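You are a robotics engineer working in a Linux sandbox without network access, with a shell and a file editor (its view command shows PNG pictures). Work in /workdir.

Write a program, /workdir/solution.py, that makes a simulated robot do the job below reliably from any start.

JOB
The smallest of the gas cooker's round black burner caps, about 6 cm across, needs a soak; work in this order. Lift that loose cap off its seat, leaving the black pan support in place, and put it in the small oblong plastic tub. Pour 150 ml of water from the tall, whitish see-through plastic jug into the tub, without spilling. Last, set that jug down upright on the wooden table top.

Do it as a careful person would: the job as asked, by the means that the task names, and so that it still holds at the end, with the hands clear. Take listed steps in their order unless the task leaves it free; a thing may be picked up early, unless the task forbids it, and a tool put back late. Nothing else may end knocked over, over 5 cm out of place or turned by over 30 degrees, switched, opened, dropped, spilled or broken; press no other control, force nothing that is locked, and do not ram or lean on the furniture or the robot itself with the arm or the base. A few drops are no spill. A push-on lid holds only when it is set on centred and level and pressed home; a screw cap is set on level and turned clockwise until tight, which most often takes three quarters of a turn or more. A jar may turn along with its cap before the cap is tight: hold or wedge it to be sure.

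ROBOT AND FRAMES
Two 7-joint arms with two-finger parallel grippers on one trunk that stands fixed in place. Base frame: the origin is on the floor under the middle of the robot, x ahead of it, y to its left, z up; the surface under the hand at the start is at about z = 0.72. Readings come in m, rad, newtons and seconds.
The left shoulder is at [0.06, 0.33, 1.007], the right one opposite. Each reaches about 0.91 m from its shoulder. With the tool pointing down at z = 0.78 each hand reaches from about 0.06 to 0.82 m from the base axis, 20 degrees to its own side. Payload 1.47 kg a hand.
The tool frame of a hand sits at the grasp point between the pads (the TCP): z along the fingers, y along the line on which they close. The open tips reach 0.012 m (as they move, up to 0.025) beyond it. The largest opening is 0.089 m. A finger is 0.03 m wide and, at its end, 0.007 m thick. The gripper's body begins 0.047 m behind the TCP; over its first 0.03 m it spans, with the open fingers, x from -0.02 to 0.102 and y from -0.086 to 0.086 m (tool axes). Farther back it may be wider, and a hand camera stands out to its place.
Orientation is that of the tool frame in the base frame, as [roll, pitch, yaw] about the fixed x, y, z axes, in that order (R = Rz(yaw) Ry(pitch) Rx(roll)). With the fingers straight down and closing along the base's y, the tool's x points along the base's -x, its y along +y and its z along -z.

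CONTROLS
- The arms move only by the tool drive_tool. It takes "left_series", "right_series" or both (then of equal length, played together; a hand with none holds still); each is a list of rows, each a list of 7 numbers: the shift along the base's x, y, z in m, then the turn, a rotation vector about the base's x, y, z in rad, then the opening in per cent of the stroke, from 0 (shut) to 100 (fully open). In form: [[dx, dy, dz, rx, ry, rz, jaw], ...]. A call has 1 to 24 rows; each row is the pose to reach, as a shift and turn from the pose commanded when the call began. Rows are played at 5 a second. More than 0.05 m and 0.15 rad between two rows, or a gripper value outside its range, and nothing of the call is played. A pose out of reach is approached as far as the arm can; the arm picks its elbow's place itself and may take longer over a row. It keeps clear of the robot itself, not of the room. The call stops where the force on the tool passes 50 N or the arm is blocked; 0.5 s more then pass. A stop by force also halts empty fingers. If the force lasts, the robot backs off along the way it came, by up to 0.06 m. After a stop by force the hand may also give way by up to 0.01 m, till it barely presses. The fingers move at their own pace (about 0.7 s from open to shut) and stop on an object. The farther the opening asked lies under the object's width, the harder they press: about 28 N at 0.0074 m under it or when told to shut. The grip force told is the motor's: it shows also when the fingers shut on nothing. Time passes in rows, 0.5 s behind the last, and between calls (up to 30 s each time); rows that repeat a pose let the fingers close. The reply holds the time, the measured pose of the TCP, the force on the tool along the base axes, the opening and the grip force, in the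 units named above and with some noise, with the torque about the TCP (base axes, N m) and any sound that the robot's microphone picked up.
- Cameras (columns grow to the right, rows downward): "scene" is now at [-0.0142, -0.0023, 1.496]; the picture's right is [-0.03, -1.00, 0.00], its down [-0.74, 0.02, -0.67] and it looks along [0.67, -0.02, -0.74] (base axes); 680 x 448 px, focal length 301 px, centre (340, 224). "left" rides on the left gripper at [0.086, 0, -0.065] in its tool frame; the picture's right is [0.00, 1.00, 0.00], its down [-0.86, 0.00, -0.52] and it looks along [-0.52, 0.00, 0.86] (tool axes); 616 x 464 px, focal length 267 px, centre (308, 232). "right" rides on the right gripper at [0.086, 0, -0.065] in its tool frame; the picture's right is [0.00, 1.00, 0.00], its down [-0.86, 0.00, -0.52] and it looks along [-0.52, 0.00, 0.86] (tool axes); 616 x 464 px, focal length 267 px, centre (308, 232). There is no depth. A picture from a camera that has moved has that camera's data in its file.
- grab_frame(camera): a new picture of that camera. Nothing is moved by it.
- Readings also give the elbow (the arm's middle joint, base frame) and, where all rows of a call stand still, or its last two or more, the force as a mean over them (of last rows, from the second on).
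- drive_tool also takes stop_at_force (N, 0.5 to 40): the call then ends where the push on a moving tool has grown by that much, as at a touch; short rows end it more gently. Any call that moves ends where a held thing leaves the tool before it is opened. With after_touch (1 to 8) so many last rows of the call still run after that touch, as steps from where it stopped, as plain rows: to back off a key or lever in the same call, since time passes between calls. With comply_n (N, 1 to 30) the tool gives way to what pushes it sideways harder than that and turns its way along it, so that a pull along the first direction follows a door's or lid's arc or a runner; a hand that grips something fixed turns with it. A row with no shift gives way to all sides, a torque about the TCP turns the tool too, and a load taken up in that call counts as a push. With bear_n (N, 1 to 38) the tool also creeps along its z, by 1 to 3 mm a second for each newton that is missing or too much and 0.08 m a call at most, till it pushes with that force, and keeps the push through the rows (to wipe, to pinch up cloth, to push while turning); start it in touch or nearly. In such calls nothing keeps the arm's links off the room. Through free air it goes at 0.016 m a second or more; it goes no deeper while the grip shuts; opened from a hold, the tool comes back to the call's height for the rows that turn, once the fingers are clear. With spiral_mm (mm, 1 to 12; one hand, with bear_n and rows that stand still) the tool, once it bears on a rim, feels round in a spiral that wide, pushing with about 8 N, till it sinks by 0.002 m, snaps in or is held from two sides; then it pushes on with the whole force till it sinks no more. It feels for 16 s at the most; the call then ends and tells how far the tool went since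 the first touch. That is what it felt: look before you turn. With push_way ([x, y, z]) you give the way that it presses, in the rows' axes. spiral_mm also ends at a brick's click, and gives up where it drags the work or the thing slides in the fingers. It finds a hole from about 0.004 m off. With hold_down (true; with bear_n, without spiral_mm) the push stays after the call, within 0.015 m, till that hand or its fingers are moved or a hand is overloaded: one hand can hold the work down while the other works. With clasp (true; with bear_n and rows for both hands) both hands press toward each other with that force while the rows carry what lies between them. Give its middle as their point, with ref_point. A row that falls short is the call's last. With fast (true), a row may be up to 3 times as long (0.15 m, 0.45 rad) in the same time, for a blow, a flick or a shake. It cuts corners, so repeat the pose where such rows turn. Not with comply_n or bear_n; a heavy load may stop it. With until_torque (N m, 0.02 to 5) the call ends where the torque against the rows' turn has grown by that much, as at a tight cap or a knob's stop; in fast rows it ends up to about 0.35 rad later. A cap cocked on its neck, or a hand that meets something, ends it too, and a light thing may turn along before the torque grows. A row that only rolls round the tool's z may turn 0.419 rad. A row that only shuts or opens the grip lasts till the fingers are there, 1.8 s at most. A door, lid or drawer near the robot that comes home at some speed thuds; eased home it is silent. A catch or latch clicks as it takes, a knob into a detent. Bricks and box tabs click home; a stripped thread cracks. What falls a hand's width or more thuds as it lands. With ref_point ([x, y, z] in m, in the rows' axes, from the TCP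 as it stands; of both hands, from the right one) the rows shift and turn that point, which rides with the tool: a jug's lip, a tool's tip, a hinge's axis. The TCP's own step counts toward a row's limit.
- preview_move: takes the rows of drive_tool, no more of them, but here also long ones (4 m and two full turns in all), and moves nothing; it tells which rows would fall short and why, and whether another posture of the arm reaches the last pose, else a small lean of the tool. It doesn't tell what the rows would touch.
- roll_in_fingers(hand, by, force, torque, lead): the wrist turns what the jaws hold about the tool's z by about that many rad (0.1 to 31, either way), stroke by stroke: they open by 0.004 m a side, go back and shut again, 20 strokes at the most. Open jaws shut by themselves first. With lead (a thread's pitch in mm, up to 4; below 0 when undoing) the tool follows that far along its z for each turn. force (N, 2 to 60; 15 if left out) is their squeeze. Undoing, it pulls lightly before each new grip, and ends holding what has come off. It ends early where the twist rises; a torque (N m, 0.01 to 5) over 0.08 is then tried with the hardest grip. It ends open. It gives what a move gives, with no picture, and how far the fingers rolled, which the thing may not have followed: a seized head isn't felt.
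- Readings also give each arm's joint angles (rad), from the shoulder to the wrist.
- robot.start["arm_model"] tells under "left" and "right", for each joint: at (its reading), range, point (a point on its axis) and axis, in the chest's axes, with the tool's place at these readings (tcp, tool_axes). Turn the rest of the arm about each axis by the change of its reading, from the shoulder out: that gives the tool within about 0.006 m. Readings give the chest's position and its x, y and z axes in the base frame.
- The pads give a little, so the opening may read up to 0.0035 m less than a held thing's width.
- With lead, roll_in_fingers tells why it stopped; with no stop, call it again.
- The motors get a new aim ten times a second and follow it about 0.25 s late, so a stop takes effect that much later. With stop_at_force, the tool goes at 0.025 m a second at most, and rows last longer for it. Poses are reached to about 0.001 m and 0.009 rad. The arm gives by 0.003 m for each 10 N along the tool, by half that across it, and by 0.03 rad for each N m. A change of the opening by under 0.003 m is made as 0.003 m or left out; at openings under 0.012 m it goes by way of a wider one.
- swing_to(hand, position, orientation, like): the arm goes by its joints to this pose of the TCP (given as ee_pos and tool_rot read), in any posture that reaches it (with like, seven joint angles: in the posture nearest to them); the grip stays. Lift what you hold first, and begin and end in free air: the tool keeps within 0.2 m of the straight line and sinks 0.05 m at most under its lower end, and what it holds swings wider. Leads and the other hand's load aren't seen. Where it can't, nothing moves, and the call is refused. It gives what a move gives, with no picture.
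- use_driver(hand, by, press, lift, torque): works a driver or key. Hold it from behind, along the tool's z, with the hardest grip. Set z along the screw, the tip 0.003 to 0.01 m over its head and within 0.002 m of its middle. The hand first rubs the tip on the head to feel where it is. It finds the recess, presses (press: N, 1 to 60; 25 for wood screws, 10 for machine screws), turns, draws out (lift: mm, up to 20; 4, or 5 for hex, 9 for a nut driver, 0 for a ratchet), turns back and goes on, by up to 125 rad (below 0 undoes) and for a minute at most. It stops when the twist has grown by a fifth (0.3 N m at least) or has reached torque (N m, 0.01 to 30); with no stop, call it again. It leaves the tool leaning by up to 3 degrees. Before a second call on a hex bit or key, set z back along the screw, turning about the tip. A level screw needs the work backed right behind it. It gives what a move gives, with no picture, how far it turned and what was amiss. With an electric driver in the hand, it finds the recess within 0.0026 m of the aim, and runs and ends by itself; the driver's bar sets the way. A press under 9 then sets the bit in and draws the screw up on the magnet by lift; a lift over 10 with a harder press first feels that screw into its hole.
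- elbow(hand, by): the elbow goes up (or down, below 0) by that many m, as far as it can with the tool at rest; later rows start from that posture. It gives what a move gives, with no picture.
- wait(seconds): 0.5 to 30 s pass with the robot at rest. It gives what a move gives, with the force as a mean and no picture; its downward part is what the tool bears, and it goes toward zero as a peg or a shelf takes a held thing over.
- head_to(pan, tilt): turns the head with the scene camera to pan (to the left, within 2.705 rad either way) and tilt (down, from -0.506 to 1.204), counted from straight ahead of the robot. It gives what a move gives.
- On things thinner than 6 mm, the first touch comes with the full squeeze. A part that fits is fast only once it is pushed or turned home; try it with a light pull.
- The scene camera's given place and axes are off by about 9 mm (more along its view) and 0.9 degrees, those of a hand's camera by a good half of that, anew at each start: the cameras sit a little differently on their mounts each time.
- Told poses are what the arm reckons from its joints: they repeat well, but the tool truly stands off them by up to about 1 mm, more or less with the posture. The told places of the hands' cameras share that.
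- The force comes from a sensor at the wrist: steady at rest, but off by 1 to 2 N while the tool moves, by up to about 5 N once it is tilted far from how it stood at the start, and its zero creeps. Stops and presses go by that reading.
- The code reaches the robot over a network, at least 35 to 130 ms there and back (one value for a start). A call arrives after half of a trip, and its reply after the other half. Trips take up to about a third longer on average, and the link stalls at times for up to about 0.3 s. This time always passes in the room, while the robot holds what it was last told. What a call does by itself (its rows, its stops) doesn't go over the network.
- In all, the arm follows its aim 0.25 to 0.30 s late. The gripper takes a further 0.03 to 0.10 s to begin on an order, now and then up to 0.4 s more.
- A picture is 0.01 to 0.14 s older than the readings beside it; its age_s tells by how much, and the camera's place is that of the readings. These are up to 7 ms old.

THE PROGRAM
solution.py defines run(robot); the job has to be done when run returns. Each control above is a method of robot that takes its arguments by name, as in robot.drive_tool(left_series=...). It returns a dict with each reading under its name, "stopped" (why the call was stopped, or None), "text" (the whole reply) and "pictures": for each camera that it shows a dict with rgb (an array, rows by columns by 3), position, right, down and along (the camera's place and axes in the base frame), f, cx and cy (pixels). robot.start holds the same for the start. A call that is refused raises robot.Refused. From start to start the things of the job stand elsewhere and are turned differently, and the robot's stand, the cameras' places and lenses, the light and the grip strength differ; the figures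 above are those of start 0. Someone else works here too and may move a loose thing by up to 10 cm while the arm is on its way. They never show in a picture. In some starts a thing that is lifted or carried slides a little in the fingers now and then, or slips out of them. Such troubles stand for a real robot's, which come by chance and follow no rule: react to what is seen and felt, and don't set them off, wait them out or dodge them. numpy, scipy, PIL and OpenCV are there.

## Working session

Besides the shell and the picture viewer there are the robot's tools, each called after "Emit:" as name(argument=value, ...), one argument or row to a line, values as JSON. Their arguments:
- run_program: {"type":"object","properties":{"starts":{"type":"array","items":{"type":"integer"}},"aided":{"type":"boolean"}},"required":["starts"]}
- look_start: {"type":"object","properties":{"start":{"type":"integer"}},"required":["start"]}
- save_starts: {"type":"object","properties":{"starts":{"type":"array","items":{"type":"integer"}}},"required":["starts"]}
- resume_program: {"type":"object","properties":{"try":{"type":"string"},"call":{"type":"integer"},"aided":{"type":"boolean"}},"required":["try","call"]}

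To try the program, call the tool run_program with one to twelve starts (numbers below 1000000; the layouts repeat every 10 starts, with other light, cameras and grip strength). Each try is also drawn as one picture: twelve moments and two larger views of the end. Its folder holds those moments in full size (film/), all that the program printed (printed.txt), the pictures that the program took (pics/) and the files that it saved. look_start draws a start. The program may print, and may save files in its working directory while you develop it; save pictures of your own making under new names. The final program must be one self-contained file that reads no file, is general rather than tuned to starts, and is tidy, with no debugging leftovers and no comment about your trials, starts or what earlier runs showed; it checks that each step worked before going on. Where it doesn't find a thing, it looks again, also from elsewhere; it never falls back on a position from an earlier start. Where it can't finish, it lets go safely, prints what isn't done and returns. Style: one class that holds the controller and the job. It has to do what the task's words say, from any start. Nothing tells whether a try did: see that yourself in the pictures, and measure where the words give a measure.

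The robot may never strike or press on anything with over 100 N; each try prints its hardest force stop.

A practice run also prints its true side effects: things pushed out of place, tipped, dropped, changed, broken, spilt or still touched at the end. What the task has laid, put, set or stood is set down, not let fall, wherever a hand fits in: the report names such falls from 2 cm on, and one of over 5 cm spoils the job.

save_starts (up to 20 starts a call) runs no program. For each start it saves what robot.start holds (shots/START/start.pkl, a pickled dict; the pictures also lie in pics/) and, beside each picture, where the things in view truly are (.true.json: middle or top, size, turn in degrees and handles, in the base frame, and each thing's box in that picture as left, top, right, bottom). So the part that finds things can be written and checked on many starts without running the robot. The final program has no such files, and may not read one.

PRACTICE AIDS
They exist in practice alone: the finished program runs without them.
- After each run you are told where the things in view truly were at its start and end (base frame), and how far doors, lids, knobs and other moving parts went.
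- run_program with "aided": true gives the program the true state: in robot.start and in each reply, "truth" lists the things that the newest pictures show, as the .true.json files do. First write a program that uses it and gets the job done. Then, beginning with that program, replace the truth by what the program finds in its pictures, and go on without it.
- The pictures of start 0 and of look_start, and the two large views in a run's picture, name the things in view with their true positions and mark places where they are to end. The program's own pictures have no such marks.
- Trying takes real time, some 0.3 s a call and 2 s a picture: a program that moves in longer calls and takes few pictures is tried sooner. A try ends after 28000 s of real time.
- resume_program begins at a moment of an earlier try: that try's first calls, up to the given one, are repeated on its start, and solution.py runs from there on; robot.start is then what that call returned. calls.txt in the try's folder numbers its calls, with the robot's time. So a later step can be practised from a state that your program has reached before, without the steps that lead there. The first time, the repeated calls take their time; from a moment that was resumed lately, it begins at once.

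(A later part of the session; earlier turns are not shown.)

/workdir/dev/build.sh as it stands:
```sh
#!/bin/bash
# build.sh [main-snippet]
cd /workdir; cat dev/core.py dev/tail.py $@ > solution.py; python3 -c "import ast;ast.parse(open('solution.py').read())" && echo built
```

Emit:
run_program(
  starts=[1000,1001,1002,1003,1004,1005,1006,1007,1008,1009],
)

```text
start 1000: the program ran to its end; ended at 142 s after 113 calls; force stops 0; side effects: none; picture: runs/026_start1000/film.png
truly, at the start (base frame, m): small burner cap middle [0.701, -0.112, 0.83], turned 180.0 degrees; clear plastic tub middle [0.382, 0.004, 0.741], turned 163.0 degrees; plastic jug middle [0.62, 0.027, 0.937], turned -4.0 degrees; front right ring knob middle [0.567, -0.16, 0.767], turned to 0.0 degrees (shut 0.0, open 160.0); back right ring knob middle [0.567, -0.05, 0.767], turned to 0.0 degrees (shut 0.0, open 160.0); front left ring knob middle [0.567, 0.195, 0.767], turned to 0.0 degrees (shut 0.0, open 160.0); back left ring knob middle [0.567, 0.085, 0.767], turned to 0.0 degrees (shut 0.0, open 160.0)
truly, at the end (base frame, m): clear plastic tub middle [0.382, 0.004, 0.741], turned 163.0 degrees; plastic jug middle [0.448, 0.184, 0.826], turned -9.0 degrees; milk jug middle [0.565, 0.635, 0.77], turned -80.0 degrees; front right ring knob middle [0.567, -0.16, 0.767], turned to 0.0 degrees (shut 0.0, open 160.0); bowl of boiled managu middle [0.655, 0.45, 0.76], turned 180.0 degrees; right table drawer middle [0.434, 0.48, 0.616], slid to -0.0 (shut 0.0, open 0.32); oven mitt middle [0.655, -0.677, 0.954]; front left ring knob middle [0.567, 0.195, 0.767], turned to 0.0 degrees (shut 0.0, open 160.0); salt dish middle [0.685, 0.63, 0.743],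 turned 180.0 degrees
truly, parts that move: front right ring knob turns from 0 (shut) to 160 (open) degrees: 0 at the start, 0 to 0 on the way, 0 at the end; back right ring knob turns from 0 (shut) to 160 (open) degrees: 0 at the start, 0 to 0 on the way, 0 at the end; front left ring knob turns from 0 (shut) to 160 (open) degrees: 0 at the start, 0 to 0 on the way, 0 at the end; back left ring knob turns from 0 (shut) to 160 (open) degrees: 0 at the start, 0 to 0 on the way, 0 at the end; right table drawer slides from 0 (shut) to 320 (open) mm: -0 at the start, -0 to -0 on the way, -0 at the end
Done: the cap soaks in 150 ml and the jug stands on the table.

start 1001: the program ran to its end; ended at 154 s after 120 calls; force stops 0; side effects: none; picture: runs/026_start1001/film.png
truly, at the start (base frame, m): small burner cap middle [0.701, -0.062, 0.83], turned 180.0 degrees; clear plastic tub middle [0.285, 0.04, 0.741], turned -142.0 degrees; plastic jug middle [0.62, 0.077, 0.937], turned -4.0 degrees; back left ring knob middle [0.567, 0.135, 0.767], turned to 0.0 degrees (shut 0.0, open 160.0); front left ring knob middle [0.567, 0.245, 0.767], turned to 0.0 degrees (shut 0.0, open 160.0); back right ring knob middle [0.567, 0.0, 0.767], turned to 0.0 degrees (shut 0.0, open 160.0)
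truly, at the end (base frame, m): clear plastic tub middle [0.285, 0.04, 0.741], turned -142.0 degrees; plastic jug middle [0.444, 0.137, 0.826], turned -19.0 degrees; milk jug middle [0.565, 0.685, 0.77], turned -80.0 degrees; bowl of boiled managu middle [0.655, 0.5, 0.76], turned 180.0 degrees; oven mitt middle [0.655, -0.627, 0.954]; front left ring knob middle [0.567, 0.245, 0.767], turned to 0.0 degrees (shut 0.0, open 160.0); front right ring knob middle [0.567, -0.11, 0.767], turned to 0.0 degrees (shut 0.0, open 160.0); right table drawer middle [0.434, 0.53, 0.616], slid to -0.0 (shut 0.0, open 0.32)
truly, parts that move: back left ring knob turns from 0 (shut) to 160 (open) degrees: 0 at the start, 0 to 0 on the way, 0 at the end; front left ring knob turns from 0 (shut) to 160 (open) degrees: 0 at the start, 0 to 0 on the way, 0 at the end; back right ring knob turns from 0 (shut) to 160 (open) degrees: 0 at the start, 0 to 0 on the way, 0 at the end; right table drawer slides from 0 (shut) to 320 (open) mm: -0 at the start, -0 to -0 on the way, -0 at the end; front right ring knob turns from 0 (shut) to 160 (open) degrees: 0 at the start, 0 to 0 on the way, 0 at the end
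Done: the cap soaks in 147 ml and the jug stands on the table.

start 1002: the program ran to its end; ended at 395 s after 276 calls; force stops 0; side effects: none; picture: runs/026_start1002/film.png
truly, at the start (base frame, m): small burner cap middle [0.701, -0.012, 0.83], turned 180.0 degrees; clear plastic tub middle [0.447, 0.44, 0.741], turned -34.0 degrees; plastic jug middle [0.62, 0.127, 0.937], turned -4.0 degrees; work table top [0.711, 0.69, 0.72], turned -180.0 degrees; back right ring knob middle [0.567, 0.05, 0.767], turned to 0.0 degrees (shut 0.0, open 160.0); bowl of boiled managu middle [0.655, 0.55, 0.76], turned 180.0 degrees; front left ring knob middle [0.567, 0.295, 0.767], turned to 0.0 degrees (shut 0.0, open 160.0); back left ring knob middle [0.567, 0.185, 0.767], turned to 0.0 degrees (shut 0.0, open 160.0); front right ring knob middle [0.567, -0.06, 0.767], turned to 0.0 degrees (shut 0.0, open 160.0); milk jug middle [0.565, 0.735, 0.77], turned -80.0 degrees
truly, at the end (base frame, m): clear plastic tub middle [0.448, 0.44, 0.741], turned -34.0 degrees; plastic jug middle [0.426, 0.127, 0.826], turned -21.0 degrees; oven mitt middle [0.656, -0.577, 0.954]; front left ring knob middle [0.567, 0.295, 0.767], turned to 0.0 degrees (shut 0.0, open 160.0); bowl of boiled managu middle [0.655, 0.55, 0.76], turned 180.0 degrees; milk jug middle [0.565, 0.735, 0.77], turned -80.0 degrees; right table drawer middle [0.434, 0.58, 0.616], slid to -0.0 (shut 0.0, open 0.32); back left ring knob middle [0.567, 0.185, 0.767], turned to 0.0 degrees (shut 0.0, open 160.0)
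truly, parts that move: back right ring knob turns from 0 (shut) to 160 (open) degrees: 0 at the start, 0 to 0 on the way, 0 at the end; front left ring knob turns from 0 (shut) to 160 (open) degrees: 0 at the start, 0 to 0 on the way, 0 at the end; back left ring knob turns from 0 (shut) to 160 (open) degrees: 0 at the start, 0 to 0 on the way, 0 at the end; front right ring knob turns from 0 (shut) to 160 (open) degrees: 0 at the start, 0 to 0 on the way, 0 at the end; right table drawer slides from 0 (shut) to 320 (open) mm: -0 at the start, -0 to -0 on the way, -0 at the end
Trouble in putting the cap in the tub: the right wrist was stopped: stopped in row 7 (right hand): the held thing left the tool; the commanded pose is now the measured one
Trouble in putting the cap in the tub: the left arm was stopped: stopped in row 7 (left hand): the held thing left the tool; the commanded pose is now the measured one
Trouble in putting the cap in the tub: the left arm was stopped: stopped in row 6 (left hand): the held thing left the tool; the commanded pose is now the measured one
Done: the cap soaks in 148 ml and the jug stands on the table.

start 1003: the program ran to its end; ended at 142 s after 113 calls; force stops 0; side effects: none; picture: runs/026_start1003/film.png
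truly, at the start (base frame, m): small burner cap middle [0.701, -0.062, 0.83], turned 180.0 degrees; clear plastic tub middle [0.366, 0.089, 0.741], turned -56.0 degrees; plastic jug middle [0.62, 0.077, 0.937], turned -4.0 degrees; oven mitt middle [0.656, -0.627, 0.954]; front left ring knob middle [0.567, 0.245, 0.767], turned to 0.0 degrees (shut 0.0, open 160.0); back left ring knob middle [0.567, 0.135, 0.767], turned to 0.0 degrees (shut 0.0, open 160.0); purple basin middle [0.724, -0.803, 0.993], turned -180.0 degrees
truly, at the end (base frame, m): clear plastic tub middle [0.366, 0.089, 0.741], turned -56.0 degrees; plastic jug middle [0.443, 0.265, 0.826], turned -9.0 degrees; milk jug middle [0.565, 0.685, 0.77], turned -80.0 degrees; bowl of boiled managu middle [0.655, 0.5, 0.76], turned 180.0 degrees; oven mitt middle [0.656, -0.627, 0.954]; front left ring knob middle [0.567, 0.245, 0.767], turned to 0.0 degrees (shut 0.0, open 160.0); front right ring knob middle [0.567, -0.11, 0.767], turned to 0.0 degrees (shut 0.0, open 160.0); right table drawer middle [0.434, 0.53, 0.616], slid to -0.0 (shut 0.0, open 0.32)
truly, parts that move: front left ring knob turns from 0 (shut) to 160 (open) degrees: 0 at the start, 0 to 0 on the way, 0 at the end; back left ring knob turns from 0 (shut) to 160 (open) degrees: 0 at the start, 0 to 0 on the way, 0 at the end; right table drawer slides from 0 (shut) to 320 (open) mm: -0 at the start, -0 to -0 on the way, -0 at the end; front right ring knob turns from 0 (shut) to 160 (open) degrees: 0 at the start, 0 to 0 on the way, 0 at the end; back right ring knob turns from 0 (shut) to 160 (open) degrees: 0 at the start, 0 to 0 on the way, 0 at the end
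Done: the cap soaks in 148 ml and the jug stands on the table.

start 1004: the program ran to its end; ended at 213 s after 153 calls; force stops 0; side effects: none; picture: runs/026_start1004/film.png
truly, at the start (base frame, m): small burner cap middle [0.701, -0.062, 0.83], turned 180.0 degrees; clear plastic tub middle [0.468, 0.169, 0.741], turned 161.0 degrees; plastic jug middle [0.62, 0.077, 0.937], turned -4.0 degrees; oven mitt middle [0.655, -0.627, 0.954]; front left ring knob middle [0.567, 0.245, 0.767], turned to 0.0 degrees (shut 0.0, open 160.0); back left ring knob middle [0.567, 0.135, 0.767], turned to 0.0 degrees (shut 0.0, open 160.0); purple basin middle [0.724, -0.803, 0.993], turned 180.0 degrees
truly, at the end (base frame, m): clear plastic tub middle [0.468, 0.169, 0.741], turned 161.0 degrees; plastic jug middle [0.367, 0.003, 0.826], turned -33.0 degrees; milk jug middle [0.565, 0.685, 0.77], turned -80.0 degrees; bowl of boiled managu middle [0.655, 0.5, 0.76], turned 180.0 degrees; oven mitt middle [0.655, -0.627, 0.954]; front left ring knob middle [0.567, 0.245, 0.767], turned to 0.0 degrees (shut 0.0, open 160.0); front right ring knob middle [0.567, -0.11, 0.767], turned to 0.0 degrees (shut 0.0, open 160.0); right table drawer middle [0.434, 0.53, 0.616], slid to -0.0 (shut 0.0, open 0.32)
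truly, parts that move: front left ring knob turns from 0 (shut) to 160 (open) degrees: 0 at the start, 0 to 0 on the way, 0 at the end; back left ring knob turns from 0 (shut) to 160 (open) degrees: 0 at the start, 0 to 0 on the way, 0 at the end; right table drawer slides from 0 (shut) to 320 (open) mm: -0 at the start, -0 to -0 on the way, -0 at the end; front right ring knob turns from 0 (shut) to 160 (open) degrees: 0 at the start, 0 to 0 on the way, 0 at the end; back right ring knob turns from 0 (shut) to 160 (open) degrees: 0 at the start, 0 to 0 on the way, 0 at the end
Trouble in putting the cap in the tub: the right arm was stopped: stopped in row 7 (right hand): the held thing left the tool; the commanded pose is now the measured one
Done: the cap soaks in 151 ml and the jug stands on the table.

start 1005: the program ran to its end; ended at 184 s after 148 calls; force stops 0; side effects: none; picture: runs/026_start1005/film.png
truly, at the start (base frame, m): small burner cap middle [0.701, -0.062, 0.83], turned 180.0 degrees; clear plastic tub middle [0.273, -0.133, 0.741], turned -26.0 degrees; plastic jug middle [0.62, 0.077, 0.937], turned -4.0 degrees; back left ring knob middle [0.567, 0.135, 0.767], turned to 0.0 degrees (shut 0.0, open 160.0); front left ring knob middle [0.567, 0.245, 0.767], turned to 0.0 degrees (shut 0.0, open 160.0); back right ring knob middle [0.567, 0.0, 0.767], turned to 0.0 degrees (shut 0.0, open 160.0); large burner cap middle [0.708, 0.201, 0.83], turned 180.0 degrees; front right ring knob middle [0.567, -0.11, 0.767], turned to 0.0 degrees (shut 0.0, open 160.0)
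truly, at the end (base frame, m): clear plastic tub middle [0.274, -0.133, 0.741], turned -26.0 degrees; plastic jug middle [0.423, 0.127, 0.826], turned -19.0 degrees; milk jug middle [0.565, 0.685, 0.77], turned -80.0 degrees; bowl of boiled managu middle [0.655, 0.5, 0.76], turned 180.0 degrees; oven mitt middle [0.655, -0.627, 0.954]; front left ring knob middle [0.567, 0.245, 0.767], turned to 0.0 degrees (shut 0.0, open 160.0); front right ring knob middle [0.567, -0.11, 0.767], turned to 0.0 degrees (shut 0.0, open 160.0); right table drawer middle [0.434, 0.53, 0.616], slid to -0.0 (shut 0.0, open 0.32)
truly, parts that move: back left ring knob turns from 0 (shut) to 160 (open) degrees: 0 at the start, 0 to 0 on the way, 0 at the end; front left ring knob turns from 0 (shut) to 160 (open) degrees: 0 at the start, 0 to 0 on the way, 0 at the end; back right ring knob turns from 0 (shut) to 160 (open) degrees: 0 at the start, 0 to 0 on the way, 0 at the end; front right ring knob turns from 0 (shut) to 160 (open) degrees: 0 at the start, 0 to 0 on the way, 0 at the end; right table drawer slides from 0 (shut) to 320 (open) mm: -0 at the start, -0 to -0 on the way, -0 at the end
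Trouble in putting the cap in the tub: the right wrist was stopped: stopped in row 4 (right hand): the held thing left the tool; the commanded pose is now the measured one
Trouble in pouring 150 ml into the tub: the left hand fell short of its aim
Done: the cap soaks in 150 ml and the jug stands on the table.

start 1006: the program ran to its end; ended at 150 s after 120 calls; force stops 0; side effects: none; picture: runs/026_start1006/film.png
truly, at the start (base frame, m): small burner cap middle [0.751, -0.062, 0.83], turned 180.0 degrees; clear plastic tub middle [0.494, 0.083, 0.741], turned 45.0 degrees; plastic jug middle [0.67, 0.077, 0.937], turned -4.0 degrees; front right ring knob middle [0.617, -0.11, 0.767], turned to 0.0 degrees (shut 0.0, open 160.0); back right ring knob middle [0.617, 0.0, 0.767], turned to 0.0 degrees (shut 0.0, open 160.0)
truly, at the end (base frame, m): clear plastic tub middle [0.494, 0.083, 0.741], turned 45.0 degrees; plastic jug middle [0.333, 0.223, 0.826], turned -39.0 degrees; milk jug middle [0.615, 0.685, 0.77], turned -80.0 degrees; bowl of boiled managu middle [0.705, 0.5, 0.76], turned 180.0 degrees; right table drawer middle [0.484, 0.53, 0.616], slid to -0.0 (shut 0.0, open 0.32); front left ring knob middle [0.617, 0.245, 0.767], turned to 0.0 degrees (shut 0.0, open 160.0); oven mitt middle [0.705, -0.627, 0.954]; front right ring knob middle [0.617, -0.11, 0.767], turned to 0.0 degrees (shut 0.0, open 160.0)
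truly, parts that move: front right ring knob turns from 0 (shut) to 160 (open) degrees: 0 at the start, 0 to 0 on the way, 0 at the end; back right ring knob turns from 0 (shut) to 160 (open) degrees: 0 at the start, 0 to 0 on the way, 0 at the end; right table drawer slides from 0 (shut) to 320 (open) mm: -0 at the start, -0 to -0 on the way, -0 at the end; front left ring knob turns from 0 (shut) to 160 (open) degrees: 0 at the start, 0 to 0 on the way, 0 at the end; back left ring knob turns from 0 (shut) to 160 (open) degrees: 0 at the start, 0 to 0 on the way, 0 at the end
Done: the cap soaks in 150 ml and the jug stands on the table.

start 1007: the program ran to its end; ended at 147 s after 113 calls; force stops 0; side effects: none; picture: runs/026_start1007/film.png
truly, at the start (base frame, m): small burner cap middle [0.701, -0.112, 0.83], turned 180.0 degrees; clear plastic tub middle [0.477, 0.024, 0.741], turned -122.0 degrees; plastic jug middle [0.62, 0.027, 0.937], turned -4.0 degrees; front right ring knob middle [0.567, -0.16, 0.767], turned to 0.0 degrees (shut 0.0, open 160.0); back left ring knob middle [0.567, 0.085, 0.767], turned to 0.0 degrees (shut 0.0, open 160.0)
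truly, at the end (base frame, m): clear plastic tub middle [0.477, 0.024, 0.741], turned -122.0 degrees; plastic jug middle [0.398, 0.217, 0.826], turned -19.0 degrees; milk jug middle [0.565, 0.635, 0.77], turned -80.0 degrees; front right ring knob middle [0.567, -0.16, 0.767], turned to 0.0 degrees (shut 0.0, open 160.0); bowl of boiled managu middle [0.655, 0.45, 0.76], turned 180.0 degrees; right table drawer middle [0.434, 0.48, 0.616], slid to -0.0 (shut 0.0, open 0.32); oven mitt middle [0.655, -0.677, 0.954]; front left ring knob middle [0.567, 0.195, 0.767], turned to 0.0 degrees (shut 0.0, open 160.0); salt dish middle [0.685, 0.63, 0.743], turned 180.0 degrees
truly, parts that move: front right ring knob turns from 0 (shut) to 160 (open) degrees: 0 at the start, 0 to 0 on the way, 0 at the end; back left ring knob turns from 0 (shut) to 160 (open) degrees: 0 at the start, 0 to 0 on the way, 0 at the end; right table drawer slides from 0 (shut) to 320 (open) mm: -0 at the start, -0 to -0 on the way, -0 at the end; front left ring knob turns from 0 (shut) to 160 (open) degrees: 0 at the start, 0 to 0 on the way, 0 at the end; back right ring knob turns from 0 (shut) to 160 (open) degrees: 0 at the start, 0 to 0 on the way, 0 at the end
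Done: the cap soaks in 146 ml and the jug stands on the table.

start 1008: the program ran to its end; ended at 152 s after 121 calls; force stops 0; side effects: none; picture: runs/026_start1008/film.png
truly, at the start (base frame, m): small burner cap middle [0.701, -0.062, 0.83], turned 180.0 degrees; clear plastic tub middle [0.378, -0.048, 0.741], turned 116.0 degrees; plastic jug middle [0.62, 0.077, 0.937], turned -4.0 degrees; front right ring knob middle [0.567, -0.11, 0.767], turned to 0.0 degrees (shut 0.0, open 160.0); back right ring knob middle [0.567, 0.0, 0.767], turned to 0.0 degrees (shut 0.0, open 160.0); back left ring knob middle [0.567, 0.135, 0.767], turned to 0.0 degrees (shut 0.0, open 160.0); front left ring knob middle [0.567, 0.245, 0.767], turned to 0.0 degrees (shut 0.0, open 160.0)
truly, at the end (base frame, m): clear plastic tub middle [0.378, -0.048, 0.741], turned 116.0 degrees; plastic jug middle [0.433, 0.139, 0.826], turned -21.0 degrees; milk jug middle [0.565, 0.685, 0.77], turned -80.0 degrees; bowl of boiled managu middle [0.655, 0.5, 0.76], turned 180.0 degrees; oven mitt middle [0.655, -0.627, 0.954]; front left ring knob middle [0.567, 0.245, 0.767], turned to 0.0 degrees (shut 0.0, open 160.0); front right ring knob middle [0.567, -0.11, 0.767], turned to 0.0 degrees (shut 0.0, open 160.0); right table drawer middle [0.434, 0.53, 0.616], slid to -0.0 (shut 0.0, open 0.32)
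truly, parts that move: front right ring knob turns from 0 (shut) to 160 (open) degrees: 0 at the start, 0 to 0 on the way, 0 at the end; back right ring knob turns from 0 (shut) to 160 (open) degrees: 0 at the start, 0 to 0 on the way, 0 at the end; back left ring knob turns from 0 (shut) to 160 (open) degrees: 0 at the start, 0 to 0 on the way, 0 at the end; front left ring knob turns from 0 (shut) to 160 (open) degrees: 0 at the start, 0 to 0 on the way, 0 at the end; right table drawer slides from 0 (shut) to 320 (open) mm: -0 at the start, -0 to -0 on the way, -0 at the end
Done: the cap soaks in 150 ml and the jug stands on the table.

start 1009: the program ran to its end; ended at 339 s after 254 calls; force stops 0; side effects: none; picture: runs/026_start1009/film.png
truly, at the start (base frame, m): small burner cap middle [0.701, -0.112, 0.83], turned 180.0 degrees; clear plastic tub middle [0.493, 0.039, 0.741], turned 177.0 degrees; plastic jug middle [0.62, 0.027, 0.937], turned -4.0 degrees; front right ring knob middle [0.567, -0.16, 0.767], turned to 0.0 degrees (shut 0.0, open 160.0); back right ring knob middle [0.567, -0.05, 0.767], turned to 0.0 degrees (shut 0.0, open 160.0); front left ring knob middle [0.567, 0.195, 0.767], turned to 0.0 degrees (shut 0.0, open 160.0); back left ring knob middle [0.567, 0.085, 0.767], turned to 0.0 degrees (shut 0.0, open 160.0); large burner cap middle [0.708, 0.151, 0.83], turned 180.0 degrees
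truly, at the end (base frame, m): clear plastic tub middle [0.493, 0.039, 0.741], turned 177.0 degrees; plastic jug middle [0.363, 0.204, 0.826], turned -32.0 degrees; milk jug middle [0.565, 0.635, 0.77], turned -80.0 degrees; front right ring knob middle [0.567, -0.16, 0.767], turned to 0.0 degrees (shut 0.0, open 160.0); bowl of boiled managu middle [0.655, 0.45, 0.76], turned 180.0 degrees; right table drawer middle [0.434, 0.48, 0.616], slid to -0.0 (shut 0.0, open 0.32); oven mitt middle [0.655, -0.677, 0.954]; front left ring knob middle [0.567, 0.195, 0.767], turned to 0.0 degrees (shut 0.0, open 160.0); salt dish middle [0.685, 0.63, 0.743], turned 180.0 degrees
truly, parts that move: front right ring knob turns from 0 (shut) to 160 (open) degrees: 0 at the start, 0 to 0 on the way, 0 at the end; back right ring knob turns from 0 (shut) to 160 (open) degrees: 0 at the start, 0 to 0 on the way, 0 at the end; front left ring knob turns from 0 (shut) to 160 (open) degrees: 0 at the start, 0 to 0 on the way, 0 at the end; back left ring knob turns from 0 (shut) to 160 (open) degrees: 0 at the start, 0 to 0 on the way, 0 at the end; right table drawer slides from 0 (shut) to 320 (open) mm: -0 at the start, -0 to -0 on the way, -0 at the end
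Trouble in putting the cap in the tub: the right wrist was stopped: stopped in row 8 (right hand): the held thing left the tool; the commanded pose is now the measured one
Trouble in putting the cap in the tub: the cap did not come up with the fingers
Trouble in pouring 150 ml into the tub: the handle has slid in the fingers
Trouble in pouring 150 ml into the tub: the handle has slid in the fingers
Done: the cap soaks in 147 ml and the jug stands on the table.
```

```bash
cd /workdir; ls runs/026_start1005 runs/026_start1005/film; ls runs/026_start1005/pics | wc -l; sed -n 85,150p runs/026_start1005/calls.txt | cut -c1-200 | tr '\n' ';'
```

```text
runs/026_start1005:
calls.txt
film
film.png
pics
printed.txt
solution.py

runs/026_start1005/film:
00_0s.png
01_17s.png
02_19s.png
03_31s.png
04_51s.png
05_67s.png
06_80s.png
07_98s.png
08_111s.png
09_126s.png
10_152s.png
11_184s.png
120
85 112.0 s drive_tool;86 114.0 s drive_tool;87 116.1 s wait;88 116.2 s grab_frame;89 116.4 s grab_frame;90 116.5 s grab_frame;91 116.6 s grab_frame;92 116.7 s preview_move;93 116.8 s preview_move;94 116.9 s preview_move;95 120.2 s drive_tool;96 122.5 s drive_tool;97 123.4 s drive_tool;98 123.7 s grab_frame;99 123.8 s grab_frame;100 123.9 s grab_frame;101 124.0 s preview_move;102 124.1 s preview_move;103 124.2 s preview_move;104 124.3 s preview_move;105 126.1 s drive_tool;106 126.2 s grab_frame;107 126.3 s grab_frame;108 126.5 s grab_frame;109 128.5 s drive_tool;110 130.6 s wait;111 130.7 s grab_frame;112 130.8 s grab_frame;113 133.4 s drive_tool;114 133.5 s grab_frame;115 133.7 s grab_frame;116 133.8 s grab_frame;117 137.7 s drive_tool;118 145.1 s wait;119 147.6 s drive_tool;120 149.7 s wait;121 149.8 s grab_frame;122 149.9 s grab_frame;123 152.2 s drive_tool;124 152.3 s grab_frame;125 152.4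 s grab_frame;126 152.5 s grab_frame;127 155.2 s drive_tool;128 156.2 s drive_tool;129 158.9 s drive_tool;130 160.9 s wait;131 161.0 s grab_frame;132 161.2 s grab_frame;133 163.7 s drive_tool;134 163.8 s preview_move;135 166.6 s drive_tool;136 169.2 s drive_tool;137 169.3 s grab_frame;138 169.4 s grab_frame;139 169.6 s grab_frame;140 171.1 s drive_tool;141 173.7 s drive_tool;142 174.8 s drive_tool;143 175.8 s drive_tool;144 178.4 s drive_tool;145 181.1 s drive_tool;146 182.3 s drive_tool;147 183.5 s swing_to;148 183.6 s grab_frame;
```

View /workdir/runs/026_start1005/film.png

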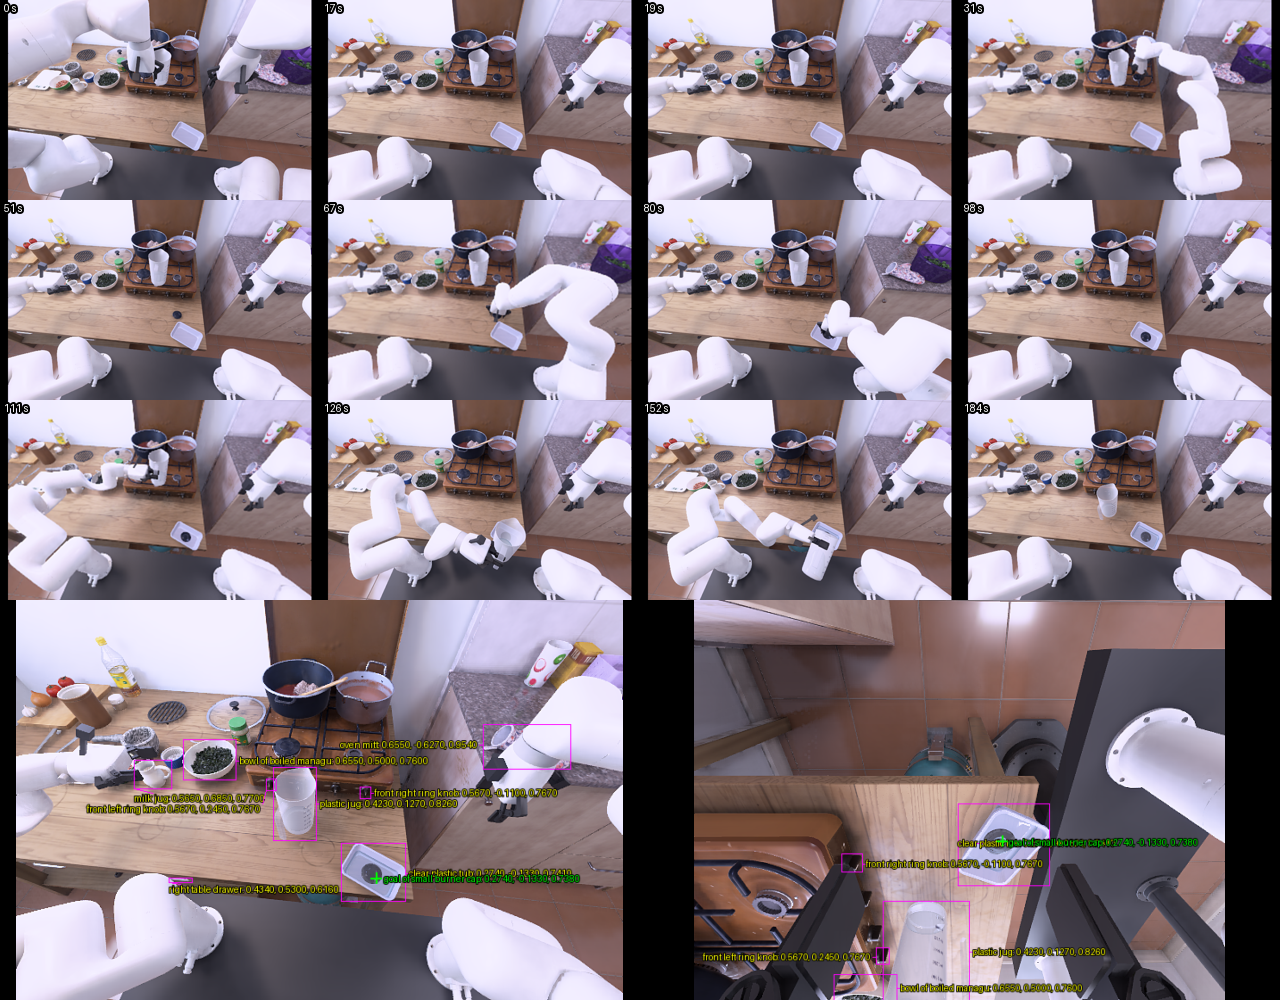

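```bash
cd /workdir; grep -l "fell short" runs/*/printed.txt; ls -d runs/*5 | tr '\n' ' '; ls runs/026_start1005/pics | tail -12; python3 - <<'E'
import cv2,glob,numpy as np
ims=[]
for k in range(1000,1010):
    im=cv2.imread(f'/workdir/runs/026_start{k}/film.png'); h,w=im.shape[:2]
    f=sorted(glob.glob(f'/workdir/runs/026_start{k}/film/*.png'))[-1]
    a=cv2.imread(f); a=a[40:340,120:520]; a=cv2.resize(a,None,fx=1.1,fy=1.1,interpolation=cv2.INTER_CUBIC)
    cv2.putText(a,str(k),(5,18),0,0.6,(0,0,255),2); ims.append(a)
ims+= [np.zeros_like(ims[0])]*2
cv2.imwrite('/workdir/dev/ends_026.png',np.vstack([np.hstack(ims[i:i+4]) for i in (0,4,8)]))
E
```

```text
runs/007_start2/printed.txt
runs/011_start18/printed.txt
runs/012_start26/printed.txt
runs/012_start28/printed.txt
runs/013_start39/printed.txt
runs/017_start51/printed.txt
runs/017_start52/printed.txt
runs/026_start1005/printed.txt
runs/006_start5 runs/009_start5 runs/010_start5 runs/011_start15 runs/012_start25 runs/013_start35 runs/016_start45 runs/017_start55 runs/018_start105 runs/021_start75 runs/022_start85 runs/024_start115 runs/026_start1005 151_left.json
151_left.png
152_left.json
152_left.png
157_scene.json
157_scene.png
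158_right.json
158_right.png
159_left.json
159_left.png
169_left.json
169_left.png
```

View /workdir/dev/ends_026.png

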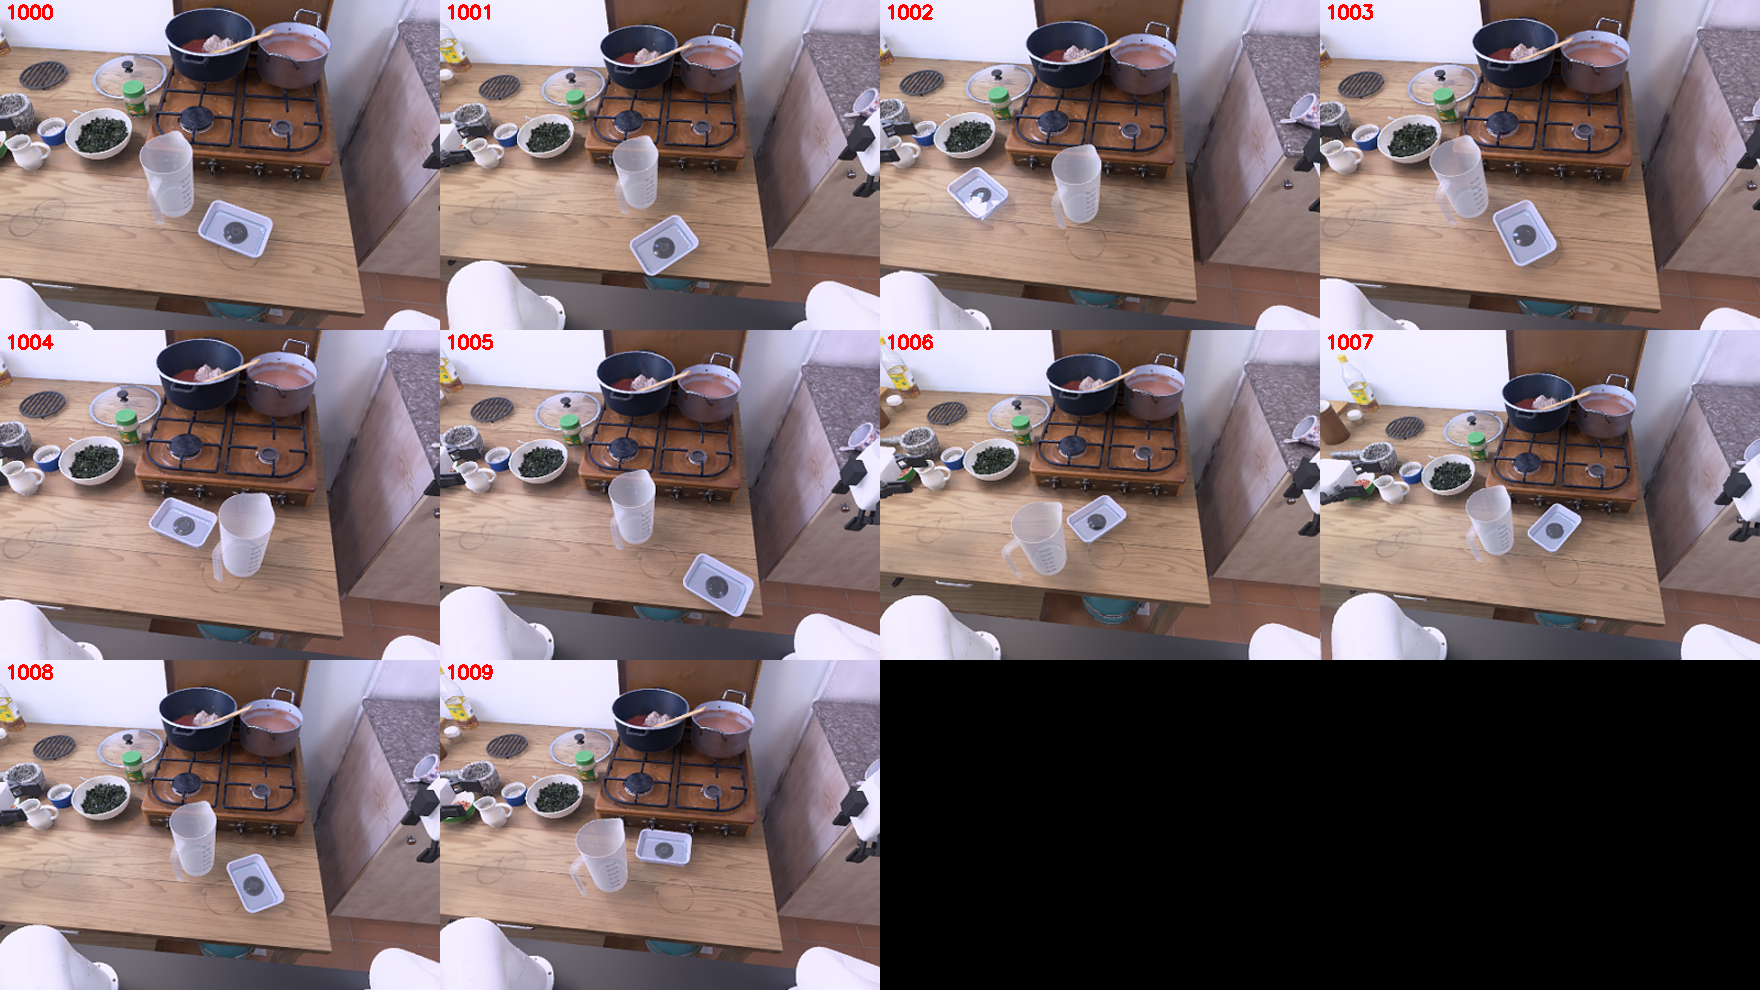

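```bash
cd /workdir; cp solution.py dev/final_v019.py; dev/build.sh
```

```text
built
```

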